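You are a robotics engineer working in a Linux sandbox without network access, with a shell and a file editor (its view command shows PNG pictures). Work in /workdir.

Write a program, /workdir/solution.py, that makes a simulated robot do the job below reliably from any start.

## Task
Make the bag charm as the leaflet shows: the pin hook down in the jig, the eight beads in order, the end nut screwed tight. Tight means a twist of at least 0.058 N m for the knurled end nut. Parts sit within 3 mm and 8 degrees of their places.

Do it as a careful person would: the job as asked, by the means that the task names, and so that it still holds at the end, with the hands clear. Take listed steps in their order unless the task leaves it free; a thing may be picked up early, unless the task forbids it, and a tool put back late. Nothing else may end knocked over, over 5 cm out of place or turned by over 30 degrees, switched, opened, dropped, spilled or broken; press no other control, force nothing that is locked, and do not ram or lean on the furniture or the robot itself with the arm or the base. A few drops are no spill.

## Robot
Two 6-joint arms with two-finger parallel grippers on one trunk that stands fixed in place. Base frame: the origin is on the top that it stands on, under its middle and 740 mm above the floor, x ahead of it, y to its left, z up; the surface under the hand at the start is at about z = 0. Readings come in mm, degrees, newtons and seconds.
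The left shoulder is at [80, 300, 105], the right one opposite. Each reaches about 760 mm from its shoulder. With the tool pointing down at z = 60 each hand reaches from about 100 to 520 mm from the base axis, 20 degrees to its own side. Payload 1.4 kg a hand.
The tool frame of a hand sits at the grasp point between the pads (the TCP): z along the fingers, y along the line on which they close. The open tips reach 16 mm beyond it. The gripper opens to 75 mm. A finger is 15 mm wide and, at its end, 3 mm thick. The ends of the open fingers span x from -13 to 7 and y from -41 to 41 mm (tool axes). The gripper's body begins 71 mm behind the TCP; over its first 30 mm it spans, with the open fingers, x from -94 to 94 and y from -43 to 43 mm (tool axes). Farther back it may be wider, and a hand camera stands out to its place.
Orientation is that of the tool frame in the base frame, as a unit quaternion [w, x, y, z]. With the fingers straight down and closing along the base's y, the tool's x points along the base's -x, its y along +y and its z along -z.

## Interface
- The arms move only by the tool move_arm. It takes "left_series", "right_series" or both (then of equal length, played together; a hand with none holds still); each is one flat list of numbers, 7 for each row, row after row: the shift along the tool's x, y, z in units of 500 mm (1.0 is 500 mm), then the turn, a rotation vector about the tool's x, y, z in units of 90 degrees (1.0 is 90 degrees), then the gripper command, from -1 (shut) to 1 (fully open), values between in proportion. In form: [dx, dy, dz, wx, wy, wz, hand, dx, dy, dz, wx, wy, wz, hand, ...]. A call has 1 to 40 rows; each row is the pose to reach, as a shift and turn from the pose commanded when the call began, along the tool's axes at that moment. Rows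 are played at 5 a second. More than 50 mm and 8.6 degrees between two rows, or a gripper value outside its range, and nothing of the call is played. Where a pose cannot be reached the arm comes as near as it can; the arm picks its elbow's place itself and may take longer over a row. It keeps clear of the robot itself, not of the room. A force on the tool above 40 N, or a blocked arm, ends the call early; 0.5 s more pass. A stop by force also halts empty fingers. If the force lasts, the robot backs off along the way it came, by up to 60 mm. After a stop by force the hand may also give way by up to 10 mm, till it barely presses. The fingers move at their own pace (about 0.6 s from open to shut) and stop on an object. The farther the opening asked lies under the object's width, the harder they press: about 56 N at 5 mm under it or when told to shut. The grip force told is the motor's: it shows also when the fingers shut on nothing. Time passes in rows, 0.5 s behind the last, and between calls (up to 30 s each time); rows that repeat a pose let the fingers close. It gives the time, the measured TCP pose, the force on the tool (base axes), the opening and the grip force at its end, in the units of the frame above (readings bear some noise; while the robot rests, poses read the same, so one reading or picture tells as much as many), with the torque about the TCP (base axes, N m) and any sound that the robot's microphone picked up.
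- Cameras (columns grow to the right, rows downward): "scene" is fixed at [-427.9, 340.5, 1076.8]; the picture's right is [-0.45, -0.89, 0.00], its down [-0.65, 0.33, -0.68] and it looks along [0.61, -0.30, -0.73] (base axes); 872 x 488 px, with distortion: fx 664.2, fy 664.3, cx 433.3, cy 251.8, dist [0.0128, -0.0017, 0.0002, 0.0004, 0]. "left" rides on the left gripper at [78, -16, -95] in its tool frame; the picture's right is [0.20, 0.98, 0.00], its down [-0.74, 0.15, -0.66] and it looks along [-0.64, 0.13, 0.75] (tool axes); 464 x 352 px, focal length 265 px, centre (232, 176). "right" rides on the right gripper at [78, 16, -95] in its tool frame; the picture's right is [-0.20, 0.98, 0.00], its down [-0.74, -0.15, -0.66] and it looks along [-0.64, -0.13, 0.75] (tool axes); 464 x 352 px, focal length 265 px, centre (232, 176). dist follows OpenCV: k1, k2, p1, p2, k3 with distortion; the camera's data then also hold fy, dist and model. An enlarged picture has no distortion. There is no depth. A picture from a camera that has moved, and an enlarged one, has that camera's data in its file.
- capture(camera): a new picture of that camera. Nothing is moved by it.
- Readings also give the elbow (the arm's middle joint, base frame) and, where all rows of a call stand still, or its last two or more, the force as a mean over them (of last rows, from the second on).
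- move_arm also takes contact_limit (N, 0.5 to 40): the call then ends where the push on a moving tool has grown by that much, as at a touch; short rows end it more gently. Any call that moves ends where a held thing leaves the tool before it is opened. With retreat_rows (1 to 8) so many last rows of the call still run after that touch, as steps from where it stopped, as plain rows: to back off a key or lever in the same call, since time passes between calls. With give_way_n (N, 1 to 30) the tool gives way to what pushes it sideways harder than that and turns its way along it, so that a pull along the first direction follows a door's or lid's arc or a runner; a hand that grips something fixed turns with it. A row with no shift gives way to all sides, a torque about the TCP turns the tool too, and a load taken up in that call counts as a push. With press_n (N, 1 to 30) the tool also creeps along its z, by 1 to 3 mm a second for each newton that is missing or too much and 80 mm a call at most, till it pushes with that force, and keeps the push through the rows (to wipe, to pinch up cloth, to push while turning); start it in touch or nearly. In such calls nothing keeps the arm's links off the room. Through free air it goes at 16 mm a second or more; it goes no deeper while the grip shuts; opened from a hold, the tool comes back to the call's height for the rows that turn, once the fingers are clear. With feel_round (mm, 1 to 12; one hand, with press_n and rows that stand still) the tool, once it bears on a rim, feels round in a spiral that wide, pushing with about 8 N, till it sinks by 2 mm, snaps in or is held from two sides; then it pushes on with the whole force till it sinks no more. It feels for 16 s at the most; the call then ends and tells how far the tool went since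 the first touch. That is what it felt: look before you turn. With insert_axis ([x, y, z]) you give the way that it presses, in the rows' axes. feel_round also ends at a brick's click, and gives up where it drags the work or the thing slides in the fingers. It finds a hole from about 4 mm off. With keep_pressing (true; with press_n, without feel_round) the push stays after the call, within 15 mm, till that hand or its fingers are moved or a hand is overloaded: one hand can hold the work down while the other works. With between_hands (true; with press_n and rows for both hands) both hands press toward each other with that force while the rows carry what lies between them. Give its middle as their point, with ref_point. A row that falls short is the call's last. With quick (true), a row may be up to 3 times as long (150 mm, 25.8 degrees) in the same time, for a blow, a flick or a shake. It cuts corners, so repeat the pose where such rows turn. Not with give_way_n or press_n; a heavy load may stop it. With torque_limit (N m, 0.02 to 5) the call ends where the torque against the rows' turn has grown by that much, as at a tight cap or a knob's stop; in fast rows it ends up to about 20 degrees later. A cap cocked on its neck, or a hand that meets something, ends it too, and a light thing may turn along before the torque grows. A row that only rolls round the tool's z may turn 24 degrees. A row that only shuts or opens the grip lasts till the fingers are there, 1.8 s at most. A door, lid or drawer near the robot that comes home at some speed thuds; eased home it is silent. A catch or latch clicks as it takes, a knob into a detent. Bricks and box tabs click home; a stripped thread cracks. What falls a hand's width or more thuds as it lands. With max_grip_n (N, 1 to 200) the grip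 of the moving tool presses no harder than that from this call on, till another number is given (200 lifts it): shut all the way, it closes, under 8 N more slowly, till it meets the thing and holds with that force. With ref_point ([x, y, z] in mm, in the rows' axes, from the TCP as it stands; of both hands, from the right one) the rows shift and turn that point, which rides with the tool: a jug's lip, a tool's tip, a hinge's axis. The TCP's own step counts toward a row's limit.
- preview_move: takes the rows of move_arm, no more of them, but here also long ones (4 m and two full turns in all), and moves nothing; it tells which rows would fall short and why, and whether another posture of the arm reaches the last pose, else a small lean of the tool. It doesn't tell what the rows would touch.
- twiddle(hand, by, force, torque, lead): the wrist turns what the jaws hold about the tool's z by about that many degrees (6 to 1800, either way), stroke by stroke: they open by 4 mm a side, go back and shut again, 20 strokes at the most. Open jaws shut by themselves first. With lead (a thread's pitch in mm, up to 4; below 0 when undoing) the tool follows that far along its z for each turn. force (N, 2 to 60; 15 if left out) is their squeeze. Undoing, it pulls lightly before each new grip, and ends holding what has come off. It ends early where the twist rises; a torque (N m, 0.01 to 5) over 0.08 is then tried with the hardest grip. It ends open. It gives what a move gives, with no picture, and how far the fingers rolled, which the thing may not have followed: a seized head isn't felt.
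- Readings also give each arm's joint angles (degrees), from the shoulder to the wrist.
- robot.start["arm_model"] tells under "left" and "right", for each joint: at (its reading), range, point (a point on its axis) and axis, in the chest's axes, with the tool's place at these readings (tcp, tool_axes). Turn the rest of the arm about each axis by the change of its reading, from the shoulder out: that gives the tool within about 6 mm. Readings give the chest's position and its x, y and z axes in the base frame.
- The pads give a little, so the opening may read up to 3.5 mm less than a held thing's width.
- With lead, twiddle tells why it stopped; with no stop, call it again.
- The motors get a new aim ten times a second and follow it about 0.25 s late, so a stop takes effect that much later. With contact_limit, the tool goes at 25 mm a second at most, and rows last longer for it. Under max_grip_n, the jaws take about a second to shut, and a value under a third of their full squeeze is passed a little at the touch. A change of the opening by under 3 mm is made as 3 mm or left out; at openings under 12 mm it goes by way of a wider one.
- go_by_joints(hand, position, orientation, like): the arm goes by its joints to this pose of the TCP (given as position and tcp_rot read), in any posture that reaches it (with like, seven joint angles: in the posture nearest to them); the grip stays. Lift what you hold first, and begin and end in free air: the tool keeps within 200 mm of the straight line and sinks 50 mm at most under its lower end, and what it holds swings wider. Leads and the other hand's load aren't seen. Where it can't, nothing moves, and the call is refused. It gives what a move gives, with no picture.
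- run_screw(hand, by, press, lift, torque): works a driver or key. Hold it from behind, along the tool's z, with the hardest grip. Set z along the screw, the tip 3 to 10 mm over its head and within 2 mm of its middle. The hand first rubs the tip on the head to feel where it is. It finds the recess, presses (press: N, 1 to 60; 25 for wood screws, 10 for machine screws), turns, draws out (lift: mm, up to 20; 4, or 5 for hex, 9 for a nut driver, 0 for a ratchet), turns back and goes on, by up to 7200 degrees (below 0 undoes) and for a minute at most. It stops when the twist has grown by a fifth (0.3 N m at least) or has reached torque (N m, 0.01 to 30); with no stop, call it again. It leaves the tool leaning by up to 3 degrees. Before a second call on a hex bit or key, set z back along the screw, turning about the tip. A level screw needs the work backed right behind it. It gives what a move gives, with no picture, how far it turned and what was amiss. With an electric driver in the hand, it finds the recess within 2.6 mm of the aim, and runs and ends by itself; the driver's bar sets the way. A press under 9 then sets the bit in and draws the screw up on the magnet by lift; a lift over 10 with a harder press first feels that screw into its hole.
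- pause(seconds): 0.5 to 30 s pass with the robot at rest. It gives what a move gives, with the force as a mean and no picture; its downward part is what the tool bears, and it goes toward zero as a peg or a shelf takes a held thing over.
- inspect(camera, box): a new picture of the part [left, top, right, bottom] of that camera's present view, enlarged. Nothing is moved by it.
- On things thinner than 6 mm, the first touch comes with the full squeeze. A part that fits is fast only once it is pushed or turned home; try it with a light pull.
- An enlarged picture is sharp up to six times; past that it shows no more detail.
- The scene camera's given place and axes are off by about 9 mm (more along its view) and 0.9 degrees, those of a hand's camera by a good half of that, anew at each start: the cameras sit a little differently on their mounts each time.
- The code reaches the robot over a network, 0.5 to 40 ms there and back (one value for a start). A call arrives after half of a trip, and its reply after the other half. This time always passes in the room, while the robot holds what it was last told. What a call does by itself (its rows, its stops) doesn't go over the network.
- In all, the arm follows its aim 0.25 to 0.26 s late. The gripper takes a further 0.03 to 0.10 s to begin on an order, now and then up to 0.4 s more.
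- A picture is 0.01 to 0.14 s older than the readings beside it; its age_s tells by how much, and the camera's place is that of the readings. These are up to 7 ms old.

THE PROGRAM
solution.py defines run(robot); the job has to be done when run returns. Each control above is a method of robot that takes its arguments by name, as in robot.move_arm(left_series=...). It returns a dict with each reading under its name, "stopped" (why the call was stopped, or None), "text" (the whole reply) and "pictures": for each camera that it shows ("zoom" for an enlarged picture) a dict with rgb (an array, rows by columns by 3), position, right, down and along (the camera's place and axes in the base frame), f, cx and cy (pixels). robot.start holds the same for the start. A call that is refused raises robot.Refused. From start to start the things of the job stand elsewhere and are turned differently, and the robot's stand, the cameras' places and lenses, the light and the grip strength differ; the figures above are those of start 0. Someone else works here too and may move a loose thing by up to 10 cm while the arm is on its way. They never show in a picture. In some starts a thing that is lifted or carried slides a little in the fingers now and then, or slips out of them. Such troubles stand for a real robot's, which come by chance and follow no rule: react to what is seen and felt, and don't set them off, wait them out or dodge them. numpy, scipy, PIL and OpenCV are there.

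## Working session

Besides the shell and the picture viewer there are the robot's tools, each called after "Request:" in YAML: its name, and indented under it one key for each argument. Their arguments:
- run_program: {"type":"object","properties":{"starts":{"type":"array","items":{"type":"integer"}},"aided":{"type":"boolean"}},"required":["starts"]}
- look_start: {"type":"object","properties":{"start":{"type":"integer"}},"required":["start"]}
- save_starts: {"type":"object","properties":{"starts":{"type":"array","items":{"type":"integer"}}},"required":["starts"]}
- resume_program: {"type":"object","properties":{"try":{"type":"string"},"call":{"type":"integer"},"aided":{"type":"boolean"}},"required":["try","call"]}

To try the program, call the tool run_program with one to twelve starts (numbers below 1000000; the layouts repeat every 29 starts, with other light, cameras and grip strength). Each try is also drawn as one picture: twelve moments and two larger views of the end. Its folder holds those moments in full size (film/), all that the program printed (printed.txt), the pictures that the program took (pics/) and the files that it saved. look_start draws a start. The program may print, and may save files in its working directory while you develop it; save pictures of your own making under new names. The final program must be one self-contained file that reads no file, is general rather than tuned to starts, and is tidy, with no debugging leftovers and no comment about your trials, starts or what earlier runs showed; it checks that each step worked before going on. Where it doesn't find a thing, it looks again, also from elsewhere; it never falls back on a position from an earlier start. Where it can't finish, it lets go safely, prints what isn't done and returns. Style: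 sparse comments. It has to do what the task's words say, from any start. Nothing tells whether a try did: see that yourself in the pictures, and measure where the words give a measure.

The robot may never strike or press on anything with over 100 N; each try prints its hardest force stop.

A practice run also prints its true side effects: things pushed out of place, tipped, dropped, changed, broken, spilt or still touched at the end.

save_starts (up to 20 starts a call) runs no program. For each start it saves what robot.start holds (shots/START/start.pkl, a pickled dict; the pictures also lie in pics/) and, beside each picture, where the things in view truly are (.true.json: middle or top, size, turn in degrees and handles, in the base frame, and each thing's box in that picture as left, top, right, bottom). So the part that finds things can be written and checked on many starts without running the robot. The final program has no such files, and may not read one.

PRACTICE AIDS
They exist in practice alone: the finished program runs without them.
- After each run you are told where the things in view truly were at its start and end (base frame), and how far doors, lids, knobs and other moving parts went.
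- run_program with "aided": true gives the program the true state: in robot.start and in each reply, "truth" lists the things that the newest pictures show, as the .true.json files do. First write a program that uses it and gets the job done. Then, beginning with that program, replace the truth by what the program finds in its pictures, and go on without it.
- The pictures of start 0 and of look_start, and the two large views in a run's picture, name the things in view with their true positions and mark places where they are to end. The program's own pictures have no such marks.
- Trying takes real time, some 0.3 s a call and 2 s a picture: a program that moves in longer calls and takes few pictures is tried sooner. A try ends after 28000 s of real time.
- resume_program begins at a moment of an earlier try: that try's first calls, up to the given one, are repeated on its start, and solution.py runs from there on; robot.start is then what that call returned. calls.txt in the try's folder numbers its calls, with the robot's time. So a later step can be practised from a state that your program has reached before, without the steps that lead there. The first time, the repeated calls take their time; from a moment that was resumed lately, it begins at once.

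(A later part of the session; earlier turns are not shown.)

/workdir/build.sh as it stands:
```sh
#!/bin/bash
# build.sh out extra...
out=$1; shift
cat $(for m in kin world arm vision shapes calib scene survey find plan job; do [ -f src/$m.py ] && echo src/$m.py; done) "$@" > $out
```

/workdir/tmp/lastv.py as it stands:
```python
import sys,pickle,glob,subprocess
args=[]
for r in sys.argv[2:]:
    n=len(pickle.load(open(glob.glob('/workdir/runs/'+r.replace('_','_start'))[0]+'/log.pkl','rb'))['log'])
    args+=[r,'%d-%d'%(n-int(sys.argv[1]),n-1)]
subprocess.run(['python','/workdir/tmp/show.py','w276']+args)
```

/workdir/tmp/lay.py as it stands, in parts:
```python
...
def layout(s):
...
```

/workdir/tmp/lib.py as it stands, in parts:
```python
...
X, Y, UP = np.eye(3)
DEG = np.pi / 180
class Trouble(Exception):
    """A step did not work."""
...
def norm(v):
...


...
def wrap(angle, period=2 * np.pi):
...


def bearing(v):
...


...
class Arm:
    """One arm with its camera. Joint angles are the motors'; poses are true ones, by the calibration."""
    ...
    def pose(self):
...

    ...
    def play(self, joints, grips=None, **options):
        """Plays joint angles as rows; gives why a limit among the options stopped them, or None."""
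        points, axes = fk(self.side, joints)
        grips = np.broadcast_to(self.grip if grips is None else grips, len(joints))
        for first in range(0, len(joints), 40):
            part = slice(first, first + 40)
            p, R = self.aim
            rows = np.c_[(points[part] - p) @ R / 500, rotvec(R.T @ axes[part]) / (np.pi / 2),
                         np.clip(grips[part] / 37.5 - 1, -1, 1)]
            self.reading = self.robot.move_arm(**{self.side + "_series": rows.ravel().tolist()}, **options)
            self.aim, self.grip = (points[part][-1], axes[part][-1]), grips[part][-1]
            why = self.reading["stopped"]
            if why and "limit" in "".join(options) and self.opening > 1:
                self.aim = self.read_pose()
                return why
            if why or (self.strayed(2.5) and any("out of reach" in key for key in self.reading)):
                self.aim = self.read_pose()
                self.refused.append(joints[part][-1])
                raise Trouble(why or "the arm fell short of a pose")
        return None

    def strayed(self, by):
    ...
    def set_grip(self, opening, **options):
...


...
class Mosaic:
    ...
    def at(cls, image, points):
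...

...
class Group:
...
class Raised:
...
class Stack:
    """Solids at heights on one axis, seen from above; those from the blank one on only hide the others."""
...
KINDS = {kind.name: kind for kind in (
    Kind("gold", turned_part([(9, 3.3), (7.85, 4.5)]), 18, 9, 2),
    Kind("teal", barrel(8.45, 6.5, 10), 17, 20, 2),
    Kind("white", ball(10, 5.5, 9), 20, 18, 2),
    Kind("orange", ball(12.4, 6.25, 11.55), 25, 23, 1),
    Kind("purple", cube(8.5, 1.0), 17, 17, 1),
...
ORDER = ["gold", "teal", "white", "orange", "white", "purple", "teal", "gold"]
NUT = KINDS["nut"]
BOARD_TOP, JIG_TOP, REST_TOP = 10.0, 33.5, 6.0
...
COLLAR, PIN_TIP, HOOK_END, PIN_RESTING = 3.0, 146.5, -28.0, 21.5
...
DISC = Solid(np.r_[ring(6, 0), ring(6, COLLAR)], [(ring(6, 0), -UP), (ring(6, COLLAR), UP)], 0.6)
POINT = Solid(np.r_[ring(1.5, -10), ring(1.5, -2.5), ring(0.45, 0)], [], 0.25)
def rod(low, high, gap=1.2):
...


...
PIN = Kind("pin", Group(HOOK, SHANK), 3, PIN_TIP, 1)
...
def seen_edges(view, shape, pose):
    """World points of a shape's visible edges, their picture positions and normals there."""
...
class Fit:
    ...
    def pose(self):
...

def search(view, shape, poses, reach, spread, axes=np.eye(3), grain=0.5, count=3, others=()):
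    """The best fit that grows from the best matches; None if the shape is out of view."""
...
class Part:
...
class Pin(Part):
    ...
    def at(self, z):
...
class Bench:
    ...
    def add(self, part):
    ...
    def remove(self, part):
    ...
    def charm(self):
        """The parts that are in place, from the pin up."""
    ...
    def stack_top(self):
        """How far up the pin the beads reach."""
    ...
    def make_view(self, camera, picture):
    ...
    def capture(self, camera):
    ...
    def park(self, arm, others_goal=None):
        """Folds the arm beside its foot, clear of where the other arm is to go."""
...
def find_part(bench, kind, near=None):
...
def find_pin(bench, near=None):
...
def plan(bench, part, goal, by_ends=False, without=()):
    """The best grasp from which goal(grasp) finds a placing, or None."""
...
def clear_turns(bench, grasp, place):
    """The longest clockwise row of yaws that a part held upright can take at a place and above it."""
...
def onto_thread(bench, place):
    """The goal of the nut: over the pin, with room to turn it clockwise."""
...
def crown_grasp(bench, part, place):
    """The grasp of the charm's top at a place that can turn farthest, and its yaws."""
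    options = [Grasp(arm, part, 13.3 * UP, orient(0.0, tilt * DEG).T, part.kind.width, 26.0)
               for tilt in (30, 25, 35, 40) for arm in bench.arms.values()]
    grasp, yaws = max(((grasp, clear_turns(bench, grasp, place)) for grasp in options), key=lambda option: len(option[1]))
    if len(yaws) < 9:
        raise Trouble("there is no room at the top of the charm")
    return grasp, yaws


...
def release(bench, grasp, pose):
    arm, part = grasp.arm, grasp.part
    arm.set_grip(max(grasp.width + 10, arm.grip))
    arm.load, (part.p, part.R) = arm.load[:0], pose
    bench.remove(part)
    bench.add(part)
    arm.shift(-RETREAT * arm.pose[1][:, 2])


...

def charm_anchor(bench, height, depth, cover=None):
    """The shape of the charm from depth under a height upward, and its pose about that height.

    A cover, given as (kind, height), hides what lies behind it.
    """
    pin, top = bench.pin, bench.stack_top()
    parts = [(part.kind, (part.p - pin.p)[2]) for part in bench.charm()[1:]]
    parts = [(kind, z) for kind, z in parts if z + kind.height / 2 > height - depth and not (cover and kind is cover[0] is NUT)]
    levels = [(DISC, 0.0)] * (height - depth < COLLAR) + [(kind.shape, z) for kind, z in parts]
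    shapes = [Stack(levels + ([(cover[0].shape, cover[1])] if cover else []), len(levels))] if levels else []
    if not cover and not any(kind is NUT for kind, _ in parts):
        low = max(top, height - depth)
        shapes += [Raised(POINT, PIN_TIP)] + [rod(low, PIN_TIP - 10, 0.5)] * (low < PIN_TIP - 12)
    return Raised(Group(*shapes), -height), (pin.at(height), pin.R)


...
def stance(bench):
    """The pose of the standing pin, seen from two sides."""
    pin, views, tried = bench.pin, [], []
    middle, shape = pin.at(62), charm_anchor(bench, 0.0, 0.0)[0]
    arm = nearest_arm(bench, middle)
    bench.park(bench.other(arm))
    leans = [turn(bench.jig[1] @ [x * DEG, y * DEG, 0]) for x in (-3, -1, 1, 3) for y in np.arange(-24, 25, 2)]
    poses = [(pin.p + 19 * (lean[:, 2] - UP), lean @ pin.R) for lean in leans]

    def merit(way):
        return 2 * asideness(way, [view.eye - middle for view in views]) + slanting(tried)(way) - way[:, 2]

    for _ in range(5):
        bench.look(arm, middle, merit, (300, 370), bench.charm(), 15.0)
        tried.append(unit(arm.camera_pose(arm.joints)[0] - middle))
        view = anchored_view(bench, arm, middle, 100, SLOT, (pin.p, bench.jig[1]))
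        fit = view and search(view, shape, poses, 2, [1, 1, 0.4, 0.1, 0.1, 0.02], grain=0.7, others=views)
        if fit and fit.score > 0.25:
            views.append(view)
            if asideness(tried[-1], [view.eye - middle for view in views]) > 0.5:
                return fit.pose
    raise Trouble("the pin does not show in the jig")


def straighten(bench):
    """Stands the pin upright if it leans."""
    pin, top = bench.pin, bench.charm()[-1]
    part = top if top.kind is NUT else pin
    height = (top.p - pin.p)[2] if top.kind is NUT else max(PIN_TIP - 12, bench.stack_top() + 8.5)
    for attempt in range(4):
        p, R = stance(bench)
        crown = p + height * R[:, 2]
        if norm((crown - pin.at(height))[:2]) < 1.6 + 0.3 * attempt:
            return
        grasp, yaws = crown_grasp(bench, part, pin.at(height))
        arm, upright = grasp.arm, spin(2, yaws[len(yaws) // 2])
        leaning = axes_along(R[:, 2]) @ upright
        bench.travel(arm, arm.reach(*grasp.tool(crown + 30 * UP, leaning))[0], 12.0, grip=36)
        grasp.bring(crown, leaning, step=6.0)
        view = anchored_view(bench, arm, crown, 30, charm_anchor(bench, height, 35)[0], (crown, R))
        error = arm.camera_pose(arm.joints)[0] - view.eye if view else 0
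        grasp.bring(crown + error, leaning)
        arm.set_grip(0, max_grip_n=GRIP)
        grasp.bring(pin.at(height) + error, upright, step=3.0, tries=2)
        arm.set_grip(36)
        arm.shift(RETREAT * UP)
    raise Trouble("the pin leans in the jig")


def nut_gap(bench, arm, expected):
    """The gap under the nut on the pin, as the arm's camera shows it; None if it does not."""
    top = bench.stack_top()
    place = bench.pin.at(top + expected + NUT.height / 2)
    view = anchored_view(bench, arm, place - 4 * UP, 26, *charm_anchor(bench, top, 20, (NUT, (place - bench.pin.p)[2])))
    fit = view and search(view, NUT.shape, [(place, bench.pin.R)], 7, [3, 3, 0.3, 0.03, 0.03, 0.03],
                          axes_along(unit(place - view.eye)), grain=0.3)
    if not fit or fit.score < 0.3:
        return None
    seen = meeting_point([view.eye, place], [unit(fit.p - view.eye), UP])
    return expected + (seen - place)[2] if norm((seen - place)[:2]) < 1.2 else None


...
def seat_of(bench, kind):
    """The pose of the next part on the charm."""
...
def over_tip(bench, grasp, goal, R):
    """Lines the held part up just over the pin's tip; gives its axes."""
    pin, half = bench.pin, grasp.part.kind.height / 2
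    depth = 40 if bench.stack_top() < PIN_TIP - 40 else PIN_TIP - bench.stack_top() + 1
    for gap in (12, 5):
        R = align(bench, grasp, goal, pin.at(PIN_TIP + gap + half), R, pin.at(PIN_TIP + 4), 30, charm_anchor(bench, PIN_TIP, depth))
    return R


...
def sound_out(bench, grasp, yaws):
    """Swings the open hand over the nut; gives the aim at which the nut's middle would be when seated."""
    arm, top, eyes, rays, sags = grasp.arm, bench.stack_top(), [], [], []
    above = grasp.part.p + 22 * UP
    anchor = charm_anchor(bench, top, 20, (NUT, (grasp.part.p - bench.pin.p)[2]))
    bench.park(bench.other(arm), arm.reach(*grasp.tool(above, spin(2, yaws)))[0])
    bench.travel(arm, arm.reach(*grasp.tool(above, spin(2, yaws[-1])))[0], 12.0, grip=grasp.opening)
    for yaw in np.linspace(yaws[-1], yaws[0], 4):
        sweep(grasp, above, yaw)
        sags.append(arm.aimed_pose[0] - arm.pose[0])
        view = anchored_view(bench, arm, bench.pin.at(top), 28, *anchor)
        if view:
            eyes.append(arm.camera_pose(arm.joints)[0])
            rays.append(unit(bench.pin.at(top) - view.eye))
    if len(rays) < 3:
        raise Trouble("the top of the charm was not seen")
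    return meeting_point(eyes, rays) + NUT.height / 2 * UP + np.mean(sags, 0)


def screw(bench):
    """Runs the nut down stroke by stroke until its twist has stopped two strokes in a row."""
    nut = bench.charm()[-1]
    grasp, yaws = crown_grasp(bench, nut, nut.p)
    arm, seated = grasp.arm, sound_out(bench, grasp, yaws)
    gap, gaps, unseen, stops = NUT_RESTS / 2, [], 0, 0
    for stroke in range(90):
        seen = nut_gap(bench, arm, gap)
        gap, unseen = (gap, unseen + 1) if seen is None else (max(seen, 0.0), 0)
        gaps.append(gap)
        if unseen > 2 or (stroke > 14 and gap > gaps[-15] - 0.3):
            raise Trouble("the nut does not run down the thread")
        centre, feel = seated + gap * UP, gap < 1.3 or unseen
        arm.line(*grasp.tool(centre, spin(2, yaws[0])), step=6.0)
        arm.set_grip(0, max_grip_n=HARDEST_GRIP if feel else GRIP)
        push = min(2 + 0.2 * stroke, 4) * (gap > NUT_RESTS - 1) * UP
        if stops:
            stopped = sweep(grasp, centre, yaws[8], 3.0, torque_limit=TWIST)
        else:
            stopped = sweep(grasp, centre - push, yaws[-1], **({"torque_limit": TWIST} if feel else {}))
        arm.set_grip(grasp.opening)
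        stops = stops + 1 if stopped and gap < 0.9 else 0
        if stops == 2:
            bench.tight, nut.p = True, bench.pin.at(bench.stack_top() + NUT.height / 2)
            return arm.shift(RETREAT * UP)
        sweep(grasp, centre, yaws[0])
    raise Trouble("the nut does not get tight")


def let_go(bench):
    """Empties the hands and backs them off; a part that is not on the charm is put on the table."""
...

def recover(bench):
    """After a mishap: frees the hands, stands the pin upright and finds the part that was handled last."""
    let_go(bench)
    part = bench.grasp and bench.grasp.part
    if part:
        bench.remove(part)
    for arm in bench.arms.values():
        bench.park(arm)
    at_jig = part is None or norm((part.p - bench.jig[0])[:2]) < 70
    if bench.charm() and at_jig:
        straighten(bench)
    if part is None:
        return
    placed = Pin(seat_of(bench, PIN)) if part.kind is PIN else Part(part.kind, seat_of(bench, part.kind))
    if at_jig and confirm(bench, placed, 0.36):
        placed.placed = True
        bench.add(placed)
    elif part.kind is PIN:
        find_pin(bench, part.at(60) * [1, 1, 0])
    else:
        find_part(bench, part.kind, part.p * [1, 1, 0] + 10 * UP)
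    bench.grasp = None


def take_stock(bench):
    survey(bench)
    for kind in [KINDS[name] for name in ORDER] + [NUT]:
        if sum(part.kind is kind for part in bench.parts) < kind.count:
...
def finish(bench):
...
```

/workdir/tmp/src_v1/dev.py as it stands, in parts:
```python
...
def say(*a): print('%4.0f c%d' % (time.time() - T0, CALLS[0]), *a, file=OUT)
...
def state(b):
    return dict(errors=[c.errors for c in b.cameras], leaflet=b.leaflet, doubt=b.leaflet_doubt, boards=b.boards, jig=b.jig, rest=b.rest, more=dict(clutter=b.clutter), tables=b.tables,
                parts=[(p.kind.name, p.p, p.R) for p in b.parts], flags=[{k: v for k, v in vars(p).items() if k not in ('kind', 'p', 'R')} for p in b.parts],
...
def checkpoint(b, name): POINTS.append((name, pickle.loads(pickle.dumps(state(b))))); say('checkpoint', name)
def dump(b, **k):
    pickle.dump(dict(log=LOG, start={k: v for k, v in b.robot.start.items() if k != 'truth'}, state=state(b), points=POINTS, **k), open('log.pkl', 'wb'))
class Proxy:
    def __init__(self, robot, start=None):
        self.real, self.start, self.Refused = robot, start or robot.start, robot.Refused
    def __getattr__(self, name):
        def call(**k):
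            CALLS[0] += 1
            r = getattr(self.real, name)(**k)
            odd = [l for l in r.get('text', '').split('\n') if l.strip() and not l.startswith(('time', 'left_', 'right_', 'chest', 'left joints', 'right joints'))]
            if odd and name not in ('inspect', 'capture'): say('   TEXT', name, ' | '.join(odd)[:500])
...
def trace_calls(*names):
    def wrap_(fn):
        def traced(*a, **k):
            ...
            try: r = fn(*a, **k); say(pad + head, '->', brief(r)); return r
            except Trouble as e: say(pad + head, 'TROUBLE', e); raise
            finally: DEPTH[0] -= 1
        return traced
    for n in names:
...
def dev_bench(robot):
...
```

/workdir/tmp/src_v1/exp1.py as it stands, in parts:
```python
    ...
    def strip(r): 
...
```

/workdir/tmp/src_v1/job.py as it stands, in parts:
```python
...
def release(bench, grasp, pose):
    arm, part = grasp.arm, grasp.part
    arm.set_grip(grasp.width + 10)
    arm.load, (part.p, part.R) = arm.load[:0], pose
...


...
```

```bash
cd /workdir && cat > tmp/ed.py <<'E'
def sub(path, old, new):
    path='/workdir/src/'+path+'.py'
    s=open(path).read(); assert s.count(old)==1,(path,old,s.count(old)); open(path,'w').write(s.replace(old,new))
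def replace_def(path, name, new):
    import re
    path='/workdir/src/'+path+'.py'; s=open(path).read()
    m=re.search(r'^( *)(def|class) %s\b.*?\n(?=\n*(\1|)\S|\Z)'%name, s, re.S|re.M); ind=m.group(1)
    lines=s[m.start():].split('\n'); n=1
    while n<len(lines) and (not lines[n].strip() or lines[n].startswith(ind+' ')): n+=1
    while not lines[n-1].strip(): n-=1
    open(path,'w').write(s[:m.start()]+new.strip('\n')+'\n'+'\n'.join(lines[n:]))
E
PYTHONPATH=tmp python - <<'E'
from ed import *
sub('job','arm.set_grip(max(grasp.width + 10, arm.grip))','arm.set_grip(grasp.width + 10)')
replace_def('job','charm_anchor','''
def charm_anchor(bench, height, depth, nut=None):
    """The charm's shape from depth under a height upward, and its pose about that height.

    A nut at the given place only hides what lies behind it.
    """
    pin, low = bench.pin, height - depth
    parts = [(part.kind, (part.p - pin.p)[2]) for part in bench.charm()[1:] if nut is None or part.kind is not NUT]
    levels = [(DISC, 0.0)] * (low < COLLAR) + [(kind.shape, z) for kind, z in parts if z + kind.height / 2 > low]
    cover = [] if nut is None else [(NUT.shape, (nut - pin.p)[2])]
    shapes = [Stack(levels + cover, len(levels))] if levels else []
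    if nut is None and bench.charm()[-1].kind is not NUT:
        low = max(low, bench.stack_top())
        shapes += [Raised(POINT, PIN_TIP)] + [rod(low, PIN_TIP - 10, 0.5)] * (low < PIN_TIP - 12)
    return Raised(Group(*shapes), -height), (pin.at(height), pin.R)
''')
sub('job','(NUT, (place - bench.pin.p)[2])))','place))')
sub('job','(NUT, (grasp.part.p - bench.pin.p)[2]))','grasp.part.p)')
sub('job','''    depth = 40 if bench.stack_top() < PIN_TIP - 40 else PIN_TIP - bench.stack_top() + 1
''','')
sub('job','charm_anchor(bench, PIN_TIP, depth))','charm_anchor(bench, PIN_TIP, 40))')
sub('job','stops + 1 if stopped and gap < 0.9 else 0','stops + 1 if "torque" in (stopped or "") and gap < 0.9 else 0')
sub('job','''seen from two sides."""
    pin, views''','''seen from two sides; None if it does not show."""
    pin, views''')
sub('job','''    raise Trouble("the pin does not show in the jig")
''','''    return None
''')
sub('job','''        p, R = stance(bench)
''','''        pose = stance(bench)
        if pose is None:
            raise Trouble("the pin does not show in the jig")
        p, R = pose
''')
replace_def('job','recover','''
def recover(bench):
    """After a mishap: frees the hands, stands the pin upright and finds the part that was handled last."""
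    let_go(bench)
    part = bench.grasp and bench.grasp.part
    there = None
    if part:
        bench.remove(part)
        if norm((part.p - bench.jig[0])[:2]) < 70:
            there = Pin(seat_of(bench, PIN)) if part.kind is PIN else Part(part.kind, seat_of(bench, part.kind))
            there.placed = True
            bench.add(there)
    try:
        for arm in bench.arms.values():
            bench.park(arm)
        if bench.charm() and (there is not bench.pin or stance(bench)):
            straighten(bench)
        if there and confirm(bench, there, 0.36):
            part = there = None
    finally:
        bench.remove(there)
    if part and part.kind is PIN:
        find_pin(bench, part.at(60) * [1, 1, 0])
    elif part:
        find_part(bench, part.kind, part.p * [1, 1, 0] + 10 * UP)
    bench.grasp = None
''')
sub('dev','''            except Trouble as e: say(pad + head, 'TROUBLE', e); raise
''','''            except Trouble as e: say(pad + head, 'TROUBLE', e); raise
            except Exception as e: say(pad + head, 'TROUBLE BUG', traceback.format_exc()[-900:]); raise
''')
sub('dev','more=dict(clutter=b.clutter)','more=dict(clutter=b.clutter, tight=b.tight)')
sub('dev','''            odd = [l''','''            if r.get('truth'): TRUTH[:] = r['truth']
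            odd = [l''')
sub('dev','class Proxy:','TRUTH = []\nclass Proxy:')
E
cat > src/full.py <<'E'
trace_calls('hunt','find_part','find_pin','examine','examine_pin','plan','take','carry','put_down','measure','align','refit','confirm','lower','beside_pin','spot_held',
            'stance','straighten','nut_gap','sound_out','sweep','let_go','recover','crown_grasp','Bench.park')
_go=Arm.go
def logged_go(self,p,R=None,**k):
    r=_go(self,p,R,**k); say('      go',self.side,p.round(1),'err',(self.pose[0]-p).round(1),'F',self.reading[self.side+'_force'],'open',self.opening); return r
Arm.go=logged_go
def say_truth(b):
    if not TRUTH or b.jig is None: return
    b.robot.capture(camera='scene')
    say('TRUTH',' | '.join('%s %s y%.0f t%.0f'%(t['name'].split()[0],np.array(t['centre'],int),t['yaw'],t['tilt']) for t in sorted(TRUTH,key=lambda t:t['centre'][2]) if norm((t['centre']-b.jig[0])[:2])<25 and t['name'].split()[0] in('charm','purple','knurled')))
def stepped(fn):
    def step(b,*a):
        say('STEP',fn.__name__,*map(brief,a))
        try: fn(b,*a)
        except Trouble as e: say('MISHAP',fn.__name__,e); raise
        except Exception as e: say('MISHAP BUG',traceback.format_exc()[-1200:]); raise
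        finally: dump(b)
        if fn.__name__=='take_stock': say('jig',b.jig[0],bearing(b.jig[1][:,0])/DEG,'rest',b.rest and b.rest[0],' '.join(map(brief,b.parts)))
        say_truth(b); checkpoint(b,'%s%d'%(fn.__name__,len(b.charm())))
    return step
for n in ('take_stock','stand_pin','thread','start_nut','screw','recover'): globals()[n]=stepped(globals()[n])
_confirm=confirm
def confirm(b,part,*a):
    f=_confirm(b,part,*a)
    if f and part.kind.square: say('CUBE yaw',wrap(bearing(f.R[:,0])-bearing(b.jig[1][:,0]),np.pi/2)/DEG)
    return f
def run(robot):
    b=dev_bench(robot)
    try: finish(b)
    except Exception as e: say(traceback.format_exc()); print('FAILED',e)
    import resource; say('END rss',resource.getrusage(0).ru_maxrss/1e3,'cpu',time.process_time())
    dump(b)
E
./build.sh tmp/lib.py && python - <<'E'
import sys; sys.path.insert(0,'/workdir/tmp')
from lay import *
import time
for s in (27,9,3,1,8,0,24,11,12):
    b,T=layout(s); t=time.time()
    b.pin=Pin((b.jig[0]+JIG_TOP*UP,b.jig[1])); b.pin.placed=True
    for n in ORDER:
        k=KINDS[n]; c=[p for p in b.parts if p.kind is k and not p.placed]
        if c: b.remove(c[0])
        part=Part(k,seat_of(b,k)); part.placed=True; b.add(part)
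    nut=[p for p in b.parts if p.kind is NUT]
    place=b.pin.at(137+2.2+7.5)
    g=nut and plan(b,nut[0],onto_thread(b,place)); t1=time.time()-t
    r=g and (g.arm.side,g.R[:,2],len(clear_turns(b,g,place)))
    part=Part(NUT,seat_of(b,NUT)); part.placed=True; b.add(part)
    g,y=crown_grasp(b,part,part.p); print(s,b.jig[0],r,'|',g.arm.side,g.R[:,2],len(y),y[[0,-1]]/DEG,'%.1f %.1f'%(t1,time.time()-t))
v=b.make_view(b.scene,b.robot.start['pictures']['scene'])
for a in [(0,0),(PIN_TIP,40),(137,20,part.p)]:
    t=time.time(); sh,pose=charm_anchor(b,*a); print(len(seen_edges(v,sh,pose)[0]),time.time()-t)
E
```

```text
27 [280.   0.   0.] ('right', array([-0.5 ,  0.  , -0.87]), 21) | left [-0.64  0.   -0.77] 24 [-355. -470.] 2.1 2.2
9 [180.   0.   0.] ('right', array([-0.42,  0.  , -0.91]), 20) | left [-0.57  0.   -0.82] 24 [ -10. -125.] 2.5 2.6
3 [280. 150.   0.] ('left', array([-0.42,  0.  , -0.91]), 19) | left [-0.64  0.   -0.77] 23 [-340. -450.] 2.2 2.3
1 [180. -50.   0.] ('right', array([-0.42,  0.  , -0.91]), 19) | left [-0.64  0.   -0.77] 25 [ -10. -130.] 1.3 1.4
8 [ 180. -100.    0.] None | left [-0.64  0.   -0.77] 23 [ -20. -130.] 0.5 0.5
0 [233. -47.   0.] ('right', array([-0.5 ,  0.  , -0.87]), 22) | right [-0.64  0.   -0.77] 25 [-245. -365.] 1.9 2.0
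24 [ 305. -191.    0.] ('right', array([-0.42,  0.  , -0.91]), 19) | right [-0.64  0.   -0.77] 23 [-280. -390.] 2.0 2.0
11 [350. -20.   0.] ('right', array([-0.5 ,  0.  , -0.87]), 19) | right [-0.64  0.   -0.77] 24 [-260. -375.] 1.4 1.5
12 [180.  50.   0.] ('right', array([-0.5 ,  0.  , -0.87]), 21) | right [-0.64  0.   -0.77] 25 [-230. -350.] 1.7 1.7
1084 0.00866079330444336
634 0.003164529800415039
205 0.0018889904022216797
```

```bash
cd /workdir && PYTHONPATH=tmp python - <<'E'
from ed import *
sub('plan','''    grasp, yaws = max(((grasp, clear_turns(bench, grasp, place)) for grasp in options), key=lambda option: len(option[1]))
''','''    options = [(grasp, clear_turns(bench, grasp, place)) for grasp in options]
    grasp, yaws = max(options, key=lambda option: min(len(option[1]), 22))
''')
sub('plan','''"""The grasp of the charm's top at a place that can turn farthest, and its yaws."""''','''"""A grasp of the charm's top at a place that leaves room to turn, and its yaws."""''')
E
python tmp/resume.py 013_27 beads src/full.py
```

```text
013_start27 call 489
```

Request:
resume_program:
  try: "013_start27"
  call: 489
  aided: true

```text
start 27: the program ran to its end; ended at 828 s after 182 calls; force stops 0; side effects: none; picture: runs/021_start27/film.png
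truly, at the start (base frame, mm): charm pin middle [409.0, -98.0, 22.0], turned -8.0 degrees; gold disc bead middle [138.0, -37.0, 5.0], turned 92.0 degrees; teal barrel bead middle [490.0, 158.0, 10.0], turned -73.0 degrees; white round bead middle [109.0, 106.0, 9.0], turned -151.0 degrees; large orange bead middle [484.0, 6.0, 12.0], turned -174.0 degrees; white round bead middle [194.0, -55.0, 9.0], turned 120.0 degrees; purple cube bead middle [355.0, 15.0, 9.0], turned -107.0 degrees; teal barrel bead middle [420.0, 41.0, 10.0], turned -1.0 degrees; gold disc bead middle [198.0, -197.0, 5.0], turned 96.0 degrees; knurled end nut middle [353.0, -38.0, 8.0], turned -115.0 degrees; green cube bead middle [335.0, 245.0, 19.0], turned -90.0 degrees; pink round bead middle [335.0, -190.0, 19.0], turned -90.0 degrees; bead board middle [305.0, 190.0, 8.0], turned -90.0 degrees; bead board middle [305.0, -190.0, 8.0], turned -90.0 degrees; black barrel bead middle [275.0, 190.0, 20.0], turned -90.0 degrees; pin rest middle [409.0, -101.0, 13.0], turned -98.0 degrees
truly, at the end (base frame, mm): charm pin middle [280.0, 0.0, 93.0], turned 88.0 degrees; gold disc bead middle [280.0, 0.0, 42.0], turned -167.0 degrees; teal barrel bead middle [280.0, 0.0, 56.0], turned -47.0 degrees; white round bead middle [279.0, 0.0, 116.0], turned 165.0 degrees; large orange bead middle [279.0, 0.0, 95.0], turned 162.0 degrees; white round bead middle [280.0, 0.0, 75.0], turned 61.0 degrees; purple cube bead middle [280.0, 0.0, 133.0], turned -97.0 degrees; teal barrel bead middle [279.0, 0.0, 152.0], turned -82.0 degrees; gold disc bead middle [280.0, 0.0, 166.0], turned 60.0 degrees; knurled end nut middle [280.0, 0.0, 178.0], turned -168.0 degrees; green cube bead middle [335.0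, 245.0, 19.0], turned -90.0 degrees; black barrel bead middle [275.0, 190.0, 20.0], turned -90.0 degrees; bead board middle [305.0, 190.0, 8.0], turned -90.0 degrees; bead board middle [305.0, -190.0, 8.0], turned -90.0 degrees; pink round bead middle [335.0, -190.0, 19.0], turned -90.0 degrees
The charm is made.
```

```bash
cd /workdir; ls runs | tail -1; grep -v "STRAYED\|  go \|spot_held" runs/021_start27/out.txt | cut -c1-170 | sed 's/grasp([^)]*)/G/' | head -70
```

```text
021_start27
   2 c489 STEP start_nut
   7 c491  examine(nut@[356.1 -35.6   7.6] z[0. 0. 1.]) -> True
   9 c491  plan(nut@[356.4 -36.    7.6] z[ 0. -0.  1.]) -> G
  14 c492   park(right [-1.06  0.57  1.32  1.09 -0.57 -1.42]) -> None
  23 c494   refit(nut@[356.4 -36.    7.6] z[ 0. -0.  1.] (v1)) -> None
  25 c498   refit(nut@[356.9 -34.    7.6] z[0. 0. 1.] (v1,v2)) -> None
  30 c502  take(G) -> None
  34 c503  carry(G) -> (arr,[283.47   2.7  180.22])
  45 c512   measure(G [283.47   2.7  184.02] 30 (,([283.47   2.7  180.02],arr))) -> ([284.31   2.31 199.46],ar
  48 c516   measure(G [283.47   2.7  184.02] 30 (,([283.47   2.7  180.02],arr))) -> ([285.01   3.8  200.11],ar
  51 c520   measure(G [283.47   2.7  184.02] 30 (,([283.47   2.7  180.02],arr))) -> ([284.02   2.73 199.38],ar
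  51 c520  align(G [283.47   2.7  199.52] arr [283.47   2.7  184.02] 30 (,([283.47   2.7  180.02],arr))) -> ar
  55 c525   measure(G [283.47   2.7  184.02] 30 (,([283.47   2.7  180.02],arr))) -> ([283.01   2.18 192.72],ar
  55 c525  align(G [283.47   2.7  192.52] arr [283.47   2.7  184.02] 30 (,([283.47   2.7  180.02],arr))) -> ar
  63 c527  lower(G ([283.47   2.7  185.22],[283.47   2.7  182.22]) arr 2.00) -> True
  64 c528  nut_gap(left 4.20) -> 4.18
  85 c529  sweep(G [283.5    2.28 180.31] -6.98) -> None
  89 c532  confirm(nut@[283.5   2.7 180.1] z[-0. -0.  1.]) -> fit([283.5   1.9 181.4] z[0. 0. 1.] s0.61 e56 sh1.00)
  89 c533 TRUTH charm [280   0  93] y88 t0 | purple [280  -1 133] y-95 t0 | knurled [280   0 182] y116 t0
  89 c533 checkpoint start_nut10
  89 c533 STEP screw
  89 c533  crown_G -> (grasp(left hp[ 0.   0.  13.3] axis[-0.5   0.   -0.87] open26),arr)
  92 c534   park(right arr) -> None
  93 c536   sweep(G [283.47   2.7  202.12] -1.92) -> None
  95 c538   sweep(G [283.47   2.7  202.12] -1.28) -> None
  97 c540   sweep(G [283.47   2.7  202.12] -0.64) -> None
  98 c542   sweep(G [283.47   2.7  202.12] 0.00) -> None
  98 c543  sound_out(G arr) -> [281.46   1.7  179.17]
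  99 c544  nut_gap(left 2.10) -> 4.17
 120 c547  sweep(G [281.46   1.7  181.34] -1.92) -> None
 124 c549  sweep(G [281.46   1.7  183.34] 0.00) -> None
 125 c550  nut_gap(left 4.17) -> 3.88
 146 c553  sweep(G [281.46   1.7  180.85] -1.92) -> None
 151 c555  sweep(G [281.46   1.7  183.05] 0.00) -> None
 152 c556  nut_gap(left 3.88) -> 3.65
 172 c559  sweep(G [281.46   1.7  180.42] -1.92) -> None
 176 c561  sweep(G [281.46   1.7  182.82] 0.00) -> None
 177 c562  nut_gap(left 3.65) -> 3.22
 197 c565  sweep(G [281.46   1.7  179.79] -1.92) -> None
 201 c567  sweep(G [281.46   1.7  182.39] 0.00) -> None
 201 c568  nut_gap(left 3.22) -> 3.10
 222 c571  sweep(G [281.46   1.7  182.27] -1.92) -> None
 227 c573  sweep(G [281.46   1.7  182.27] 0.00) -> None
 227 c574  nut_gap(left 3.10) -> 2.90
 244 c577  sweep(G [281.46   1.7  182.07] -1.92) -> None
 248 c579  sweep(G [281.46   1.7  182.07] 0.00) -> None
 249 c580  nut_gap(left 2.90) -> 2.67
 265 c583  sweep(G [281.46   1.7  181.84] -1.92) -> None
 269 c585  sweep(G [281.46   1.7  181.84] 0.00) -> None
 269 c586  nut_gap(left 2.67) -> 2.47
 287 c589  sweep(G [281.46   1.7  181.64] -1.92) -> None
 292 c591  sweep(G [281.46   1.7  181.64] 0.00) -> None
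 293 c592  nut_gap(left 2.47) -> 2.37
 310 c595  sweep(G [281.46   1.7  181.55] -1.92) -> None
 314 c597  sweep(G [281.46   1.7  181.55] 0.00) -> None
 315 c598  nut_gap(left 2.37) -> 2.27
 333 c601  sweep(G [281.46   1.7  181.44] -1.92) -> None
 337 c603  sweep(G [281.46   1.7  181.44] 0.00) -> None
 337 c604  nut_gap(left 2.27) -> 2.09
 354 c607  sweep(G [281.46   1.7  181.27] -1.92) -> None
 358 c609  sweep(G [281.46   1.7  181.27] 0.00) -> None
 359 c610  nut_gap(left 2.09) -> 1.89
 377 c613  sweep(G [281.46   1.7  181.06] -1.92) -> None
 382 c615  sweep(G [281.46   1.7  181.06] 0.00) -> None
 382 c616  nut_gap(left 1.89) -> 1.68
 401 c619  sweep(G [281.46   1.7  180.85] -1.92) -> None
 405 c621  sweep(G [281.46   1.7  180.85] 0.00) -> None
 405 c622  nut_gap(left 1.68) -> 1.46
 423 c625  sweep(G [281.46   1.7  180.64] -1.92) -> None
 428 c627  sweep(G [281.46   1.7  180.64] 0.00) -> None
```

```bash
cd /workdir && grep -v "STRAYED\|  go \|spot_held\|] 0.00) -> None" runs/021_start27/out.txt | cut -c1-190 | sed 's/grasp([^)]*)/G/' | sed -n '52,100p'; python tmp/lastv.py 5 021_27
```

```text
 382 c616  nut_gap(left 1.89) -> 1.68
 401 c619  sweep(G [281.46   1.7  180.85] -1.92) -> None
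 405 c622  nut_gap(left 1.68) -> 1.46
 423 c625  sweep(G [281.46   1.7  180.64] -1.92) -> None
 428 c628  nut_gap(left 1.46) -> 1.30
 446 c631  sweep(G [281.46   1.7  180.48] -1.92) -> None
 451 c634  nut_gap(left 1.30) -> 1.11
 470 c637  sweep(G [281.46   1.7  180.29] -1.92) -> None
 474 c640  nut_gap(left 1.11) -> 0.95
 495 c643  sweep(G [281.46   1.7  180.12] -1.92) -> None
 499 c646  nut_gap(left 0.95) -> 0.84
 524 c649  sweep(G [281.46   1.7  180.01] -1.92) -> None
 529 c652  nut_gap(left 0.84) -> 0.60
 567 c655    TEXT move_arm stopped in row 15 (left hand): the torque grew by the amount asked; the commanded pose is now the measured one
 567 c655  sweep(G [281.46   1.7  179.77] -1.92) -> stopped in row 15 (left hand): the torque grew by the amount asked; the comman
 572 c658  nut_gap(left 0.60) -> 0.61
 580 c661    TEXT move_arm stopped in row 4 (left hand): the torque grew by the amount asked; the commanded pose is now the measured one
 580 c661  sweep(G [281.46   1.7  179.78] -0.70 3.00) -> stopped in row 4 (left hand): the torque grew by the amount asked; the co
 583 c664 TRUTH charm [280   0  93] y88 t0 | purple [280   0 133] y-97 t0 | knurled [280   0 178] y-168 t0
 583 c664 checkpoint screw10
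 584 c665    park(right) -> None
 590 c669   stance() -> ([283.6   3.1  34.4],arr)
 590 c669  straighten() -> None
 593 c670  park(left) -> None
 594 c671  park(right) -> None
 594 c671 END rss 141.936 cpu 12.701478564
```

View /workdir/tmp/o.png

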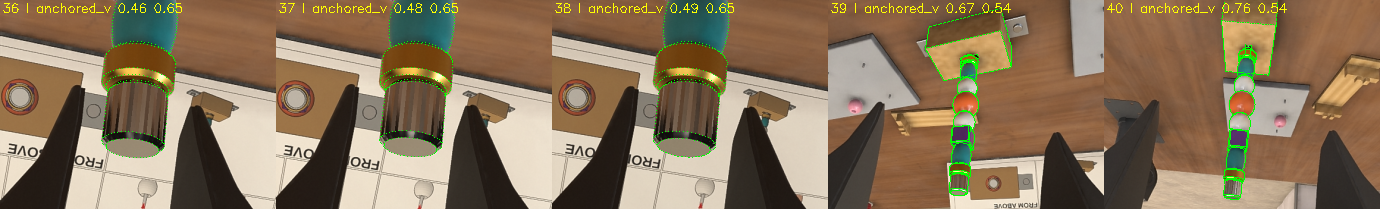

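```bash
cd /workdir && PYTHONPATH=tmp python - <<'E'
from ed import *
sub('job','gap < 1.3 or unseen','gap < 1.9 or unseen')
sub('job','and gap < 0.9 else 0','and gap < 1.5 else 0')
E
./build.sh solution.py src/dev.py src/full.py
```

```text
(no output)
```

Request:
run_program:
  starts: [9,3,0,15,19,5]
  aided: true

```text
start 9: the program ran to its end; ended at 951 s after 723 calls; force stops 0; side effects: none; picture: runs/022_start9/film.png
truly, at the start (base frame, mm): charm pin middle [311.0, -188.0, 22.0], turned 1.0 degrees; gold disc bead middle [87.0, 99.0, 5.0], turned -65.0 degrees; teal barrel bead middle [58.0, -86.0, 10.0], turned 142.0 degrees; white round bead middle [115.0, 48.0, 9.0], turned -47.0 degrees; large orange bead middle [270.0, 20.0, 12.0], turned 149.0 degrees; white round bead middle [116.0, -19.0, 9.0], turned 162.0 degrees; purple cube bead middle [218.0, 317.0, 9.0], turned -23.0 degrees; teal barrel bead middle [419.0, 2.0, 10.0], turned -167.0 degrees; gold disc bead middle [413.0, -77.0, 5.0], turned -166.0 degrees; knurled end nut middle [238.0, -57.0, 8.0], turned 41.0 degrees; pin rest middle [312.0, -191.0, 13.0], turned -89.0 degrees; green cube bead middle [235.0, 245.0, 19.0], turned -90.0 degrees; pink round bead middle [235.0, -190.0, 19.0], turned -90.0 degrees; bead board middle [205.0, 190.0, 8.0], turned -90.0 degrees; bead board middle [205.0, -190.0, 8.0], turned -90.0 degrees; sealed bead jar middle [630.0, 390.0, 40.0], turned -81.0 degrees
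truly, at the end (base frame, mm): charm pin middle [180.0, 0.0, 93.0], turned 88.0 degrees; gold disc bead middle [180.0, 0.0, 166.0], turned -119.0 degrees; teal barrel bead middle [180.0, 1.0, 152.0], turned 56.0 degrees; white round bead middle [180.0, 0.0, 75.0], turned 8.0 degrees; large orange bead middle [180.0, 0.0, 95.0], turned -165.0 degrees; white round bead middle [180.0, 0.0, 116.0], turned 99.0 degrees; purple cube bead middle [180.0, 1.0, 133.0], turned 174.0 degrees; teal barrel bead middle [180.0, 1.0, 56.0], turned -83.0 degrees; gold disc bead middle [180.0, 0.0, 41.0], turned 164.0 degrees; knurled end nut middle [180.0, 0.0, 178.0], turned -47.0 degrees; green cube bead middle [235.0, 245.0, 19.0], turned -90.0 degrees; bead board middle [205.0, -190.0, 8.0], turned -90.0 degrees; black barrel bead middle [175.0, 190.0, 20.0], turned -90.0 degrees; pin rest middle [312.0, -191.0, 13.0], turned -89.0 degrees; bead board middle [205.0, 190.0, 8.0], turned -90.0 degrees
The charm is made.

start 3: the program ran to its end; ended at 308 s after 276 calls; force stops 0; side effects: none; picture: runs/022_start3/film.png
truly, at the start (base frame, mm): charm pin middle [407.0, -92.0, 22.0], turned 0.0 degrees; gold disc bead middle [171.0, 127.0, 5.0], turned -6.0 degrees; teal barrel bead middle [300.0, -158.0, 10.0], turned 82.0 degrees; large orange bead middle [165.0, -11.0, 12.0], turned -17.0 degrees; white round bead middle [175.0, 266.0, 9.0], turned 80.0 degrees; purple cube bead middle [349.0, 214.0, 9.0], turned 98.0 degrees; teal barrel bead middle [416.0, 350.0, 10.0], turned 17.0 degrees; gold disc bead middle [295.0, 86.0, 6.0], turned -107.0 degrees; knurled end nut middle [190.0, -144.0, 8.0], turned 164.0 degrees; green cube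 bead middle [335.0, 395.0, 19.0], turned -90.0 degrees; bead board middle [305.0, 340.0, 8.0], turned -90.0 degrees; pin rest middle [408.0, -95.0, 13.0], turned -90.0 degrees; leaflet middle [653.0, 258.0, 133.0], turned -105.0 degrees; pink round bead middle [335.0, -40.0, 19.0], turned -90.0 degrees; bead board middle [305.0, -40.0, 8.0], turned -90.0 degrees; cord spool middle [720.0, -410.0, 20.0], turned -90.0 degrees
truly, at the end (base frame, mm): charm pin middle [280.0, 150.0, 93.0], turned 90.0 degrees; gold disc bead middle [171.0, 127.0, 5.0], turned -6.0 degrees; teal barrel bead middle [300.0, -158.0, 10.0], turned 82.0 degrees; large orange bead middle [165.0, -11.0, 12.0], turned -17.0 degrees; white round bead middle [175.0, 266.0, 9.0], turned 80.0 degrees; purple cube bead middle [349.0, 214.0, 9.0], turned 98.0 degrees; teal barrel bead middle [416.0, 350.0, 10.0], turned 17.0 degrees; gold disc bead middle [295.0, 86.0, 6.0], turned -107.0 degrees; knurled end nut middle [190.0, -144.0, 8.0], turned 164.0 degrees; bead board middle [305.0, 340.0, 8.0], turned -90.0 degrees
Not done: the gold bead, the teal bead, the white bead, the orange bead, the white bead, the purple bead, the teal bead, the gold bead, setting the nut on, screwing the nut tight (the pin does not show in the jig).

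start 0: the program ran to its end; ended at 2258 s after 1792 calls; force stops 0; side effects: none; picture: runs/022_start0/film.png
truly, at the start (base frame, mm): charm pin middle [513.0, -126.0, 22.0], turned 42.0 degrees; gold disc bead middle [297.0, 64.0, 5.0], turned 33.0 degrees; teal barrel bead middle [367.0, -44.0, 10.0], turned 24.0 degrees; white round bead middle [341.0, 99.0, 9.0], turned -124.0 degrees; large orange bead middle [261.0, 36.0, 12.0], turned 29.0 degrees; white round bead middle [153.0, -82.0, 9.0], turned 107.0 degrees; purple cube bead middle [248.0, 176.0, 9.0], turned -154.0 degrees; teal barrel bead middle [287.0, -13.0, 10.0], turned 165.0 degrees; gold disc bead middle [379.0, -306.0, 5.0], turned 104.0 degrees; knurled end nut middle [142.0, -144.0, 8.0], turned 174.0 degrees; leaflet middle [399.0, 274.0, 133.0], turned -52.0 degrees; bead board middle [385.0, -166.0, 8.0], turned -45.0 degrees; pink round bead middle [407.0, -145.0, 19.0], turned -45.0 degrees; pin rest middle [516.0, -128.0, 13.0], turned -48.0 degrees; sealed bead jar middle [276.0, 544.0, 40.0], turned -36.0 degrees; green cube bead middle [99.0, 163.0, 19.0], turned -45.0 degrees
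truly, at the end (base frame, mm): charm pin middle [233.0, -50.0, 93.0], turned 133.0 degrees; gold disc bead middle [233.0, -49.0, 42.0], turned 51.0 degrees; teal barrel bead middle [234.0, -50.0, 152.0], turned -91.0 degrees; white round bead middle [234.0, -50.0, 75.0], turned -164.0 degrees; large orange bead middle [234.0, -50.0, 95.0], turned -34.0 degrees; white round bead middle [234.0, -50.0, 116.0], turned 105.0 degrees; purple cube bead middle [234.0, -50.0, 133.0], turned 176.0 degrees; teal barrel bead middle [234.0, -50.0, 56.0], turned -151.0 degrees; gold disc bead middle [233.0, -50.0, 166.0], turned 14.0 degrees; knurled end nut middle [233.0, -50.0, 178.0], turned -134.0 degrees; sealed bead jar middle [276.0, 544.0, 40.0], turned -36.0 degrees; sealed bead jar middle [226.0, 622.0, 40.0], turned -45.0 degrees; leaflet middle [399.0, 274.0, 133.0], turned -52.0 degrees; green cube bead middle [99.0, 163.0, 19.0], turned -45.0 degrees; bead board middle [117.0, 103.0, 8.0], turned -45.0 degrees; black barrel bead middle [95.0, 81.0, 20.0], turned -45.0 degrees
The charm is made.

start 15: the program ran to its end; ended at 345 s after 324 calls; force stops 0; side effects: none; picture: runs/022_start15/film.png
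truly, at the start (base frame, mm): charm pin middle [453.0, 4.0, 22.0], turned 3.0 degrees; gold disc bead middle [439.0, 362.0, 5.0], turned -137.0 degrees; teal barrel bead middle [339.0, 196.0, 10.0], turned -154.0 degrees; white round bead middle [401.0, 223.0, 9.0], turned -136.0 degrees; white round bead middle [136.0, 205.0, 9.0], turned -152.0 degrees; purple cube bead middle [486.0, 241.0, 9.0], turned -97.0 degrees; teal barrel bead middle [183.0, 152.0, 10.0], turned -109.0 degrees; gold disc bead middle [467.0, 123.0, 5.0], turned -52.0 degrees; knurled end nut middle [163.0, -93.0, 7.0], turned 138.0 degrees; bead board middle [305.0, 340.0, 8.0], turned -90.0 degrees; green cube bead middle [335.0, 395.0, 19.0], turned -90.0 degrees; black barrel bead middle [275.0, 340.0, 20.0], turned -90.0 degrees; leaflet middle [648.0, 218.0, 133.0], turned -89.0 degrees; pink round bead middle [282.0, -40.0, 19.0], turned -111.0 degrees; pin rest middle [454.0, 1.0, 13.0], turned -87.0 degrees; bead board middle [254.0, -30.0, 8.0], turned -111.0 degrees
truly, at the end (base frame, mm): charm pin middle [280.0, 150.0, 93.0], turned 90.0 degrees; gold disc bead middle [439.0, 362.0, 5.0], turned -137.0 degrees; teal barrel bead middle [339.0, 196.0, 10.0], turned -154.0 degrees; white round bead middle [401.0, 223.0, 9.0], turned -136.0 degrees; large orange bead middle [274.0, -197.0, 12.0], turned 174.0 degrees; white round bead middle [136.0, 205.0, 9.0], turned -152.0 degrees; purple cube bead middle [486.0, 241.0, 9.0], turned -97.0 degrees; teal barrel bead middle [183.0, 152.0, 10.0], turned -109.0 degrees; gold disc bead middle [467.0, 123.0, 5.0], turned -52.0 degrees; black barrel bead middle [275.0, 340.0, 20.0], turned -90.0 degrees; green cube bead middle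 [335.0, 395.0, 19.0], turned -90.0 degrees; bead board middle [305.0, 340.0, 8.0], turned -90.0 degrees
Not done: the gold bead, the teal bead, the white bead, the orange bead, the white bead, the purple bead, the teal bead, the gold bead, setting the nut on, screwing the nut tight (the pin does not show in the jig).

start 19: the program ran to its end; ended at 1405 s after 1098 calls; force stops 0; side effects: none; picture: runs/022_start19/film.png
truly, at the start (base frame, mm): charm pin middle [458.0, -8.0, 22.0], turned -26.0 degrees; gold disc bead middle [417.0, 142.0, 5.0], turned -83.0 degrees; teal barrel bead middle [345.0, 132.0, 10.0], turned 42.0 degrees; white round bead middle [272.0, 424.0, 9.0], turned -66.0 degrees; large orange bead middle [172.0, 82.0, 12.0], turned 92.0 degrees; white round bead middle [224.0, 68.0, 9.0], turned -126.0 degrees; purple cube bead middle [218.0, 212.0, 9.0], turned 168.0 degrees; teal barrel bead middle [350.0, 72.0, 10.0], turned 52.0 degrees; gold disc bead middle [93.0, -177.0, 5.0], turned 106.0 degrees; knurled end nut middle [191.0, -4.0, 8.0], turned 94.0 degrees; green cube bead middle [353.0, 319.0, 19.0], turned -117.0 degrees; bead board middle [301.0, 284.0, 8.0], turned -117.0 degrees; black barrel bead middle [275.0, 298.0, 20.0], turned -117.0 degrees; pink round bead middle [335.0, -90.0, 19.0], turned -90.0 degrees; bead board middle [305.0, -90.0, 8.0], turned -90.0 degrees; leaflet middle [650.0, 139.0, 133.0], turned -94.0 degrees
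truly, at the end (base frame, mm): charm pin middle [280.0, 102.0, 93.0], turned -91.0 degrees; gold disc bead middle [280.0, 101.0, 42.0], turned -46.0 degrees; teal barrel bead middle [281.0, 101.0, 56.0], turned 108.0 degrees; white round bead middle [281.0, 102.0, 116.0], turned 157.0 degrees; large orange bead middle [280.0, 102.0, 95.0], turned 137.0 degrees; white round bead middle [280.0, 101.0, 75.0], turned 170.0 degrees; purple cube bead middle [280.0, 102.0, 133.0], turned -88.0 degrees; teal barrel bead middle [280.0, 103.0, 152.0], turned 116.0 degrees; gold disc bead middle [280.0, 103.0, 166.0], turned -174.0 degrees; knurled end nut middle [280.0, 103.0, 178.0], turned -170.0 degrees; black barrel bead middle [275.0, 298.0, 20.0], turned -118.0 degrees; bead board middle [301.0, 284.0, 8.0], turned -118.0 degrees; green cube bead middle [353.0, 319.0, 19.0], turned -118.0 degrees; bead board middle [305.0, -90.0, 8.0], turned -90.0 degrees
Not done: standing the pin upright (can't multiply sequence by non-int of type 'numpy.bool').

start 5: the program ran to its end; ended at 1073 s after 867 calls; force stops 0; side effects: none; picture: runs/022_start5/film.png
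truly, at the start (base frame, mm): charm pin middle [430.0, -129.0, 22.0], turned 5.0 degrees; gold disc bead middle [126.0, 272.0, 5.0], turned 5.0 degrees; teal barrel bead middle [142.0, 105.0, 10.0], turned 15.0 degrees; white round bead middle [99.0, -86.0, 9.0], turned 12.0 degrees; large orange bead middle [354.0, 90.0, 12.0], turned 102.0 degrees; white round bead middle [441.0, 193.0, 9.0], turned -86.0 degrees; purple cube bead middle [126.0, 206.0, 9.0], turned 173.0 degrees; teal barrel bead middle [416.0, 369.0, 8.0], turned -160.0 degrees; gold disc bead middle [466.0, 84.0, 5.0], turned -43.0 degrees; knurled end nut middle [182.0, 62.0, 8.0], turned 160.0 degrees; bead board middle [331.0, 329.0, 8.0], turned -89.0 degrees; green cube bead middle [360.0, 384.0, 19.0], turned -89.0 degrees; black barrel bead middle [301.0, 329.0, 20.0], turned -89.0 degrees; pin rest middle [431.0, -132.0, 13.0], turned -85.0 degrees; pink round bead middle [335.0, -90.0, 19.0], turned -90.0 degrees; bead board middle [305.0, -90.0, 8.0], turned -90.0 degrees
truly, at the end (base frame, mm): charm pin middle [280.0, 100.0, 93.0], turned 90.0 degrees; gold disc bead middle [126.0, 272.0, 5.0], turned 5.0 degrees; teal barrel bead middle [279.0, 100.0, 56.0], turned 90.0 degrees; white round bead middle [280.0, 100.0, 116.0], turned 122.0 degrees; large orange bead middle [280.0, 100.0, 95.0], turned 180.0 degrees; white round bead middle [280.0, 100.0, 75.0], turned -143.0 degrees; purple cube bead middle [280.0, 100.0, 133.0], turned -89.0 degrees; teal barrel bead middle [280.0, 100.0, 152.0], turned 87.0 degrees; gold disc bead middle [280.0, 100.0, 41.0], turned -107.0 degrees; knurled end nut middle [182.0, 62.0, 8.0], turned 160.0 degrees; black barrel bead middle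 [301.0, 329.0, 20.0], turned -89.0 degrees; green cube bead middle [360.0, 384.0, 19.0], turned -89.0 degrees; bead board middle [331.0, 329.0, 8.0], turned -89.0 degrees; bead board middle [305.0, -90.0, 8.0], turned -90.0 degrees
Not done: the gold bead, setting the nut on, screwing the nut tight (the pin leans in the jig).
```

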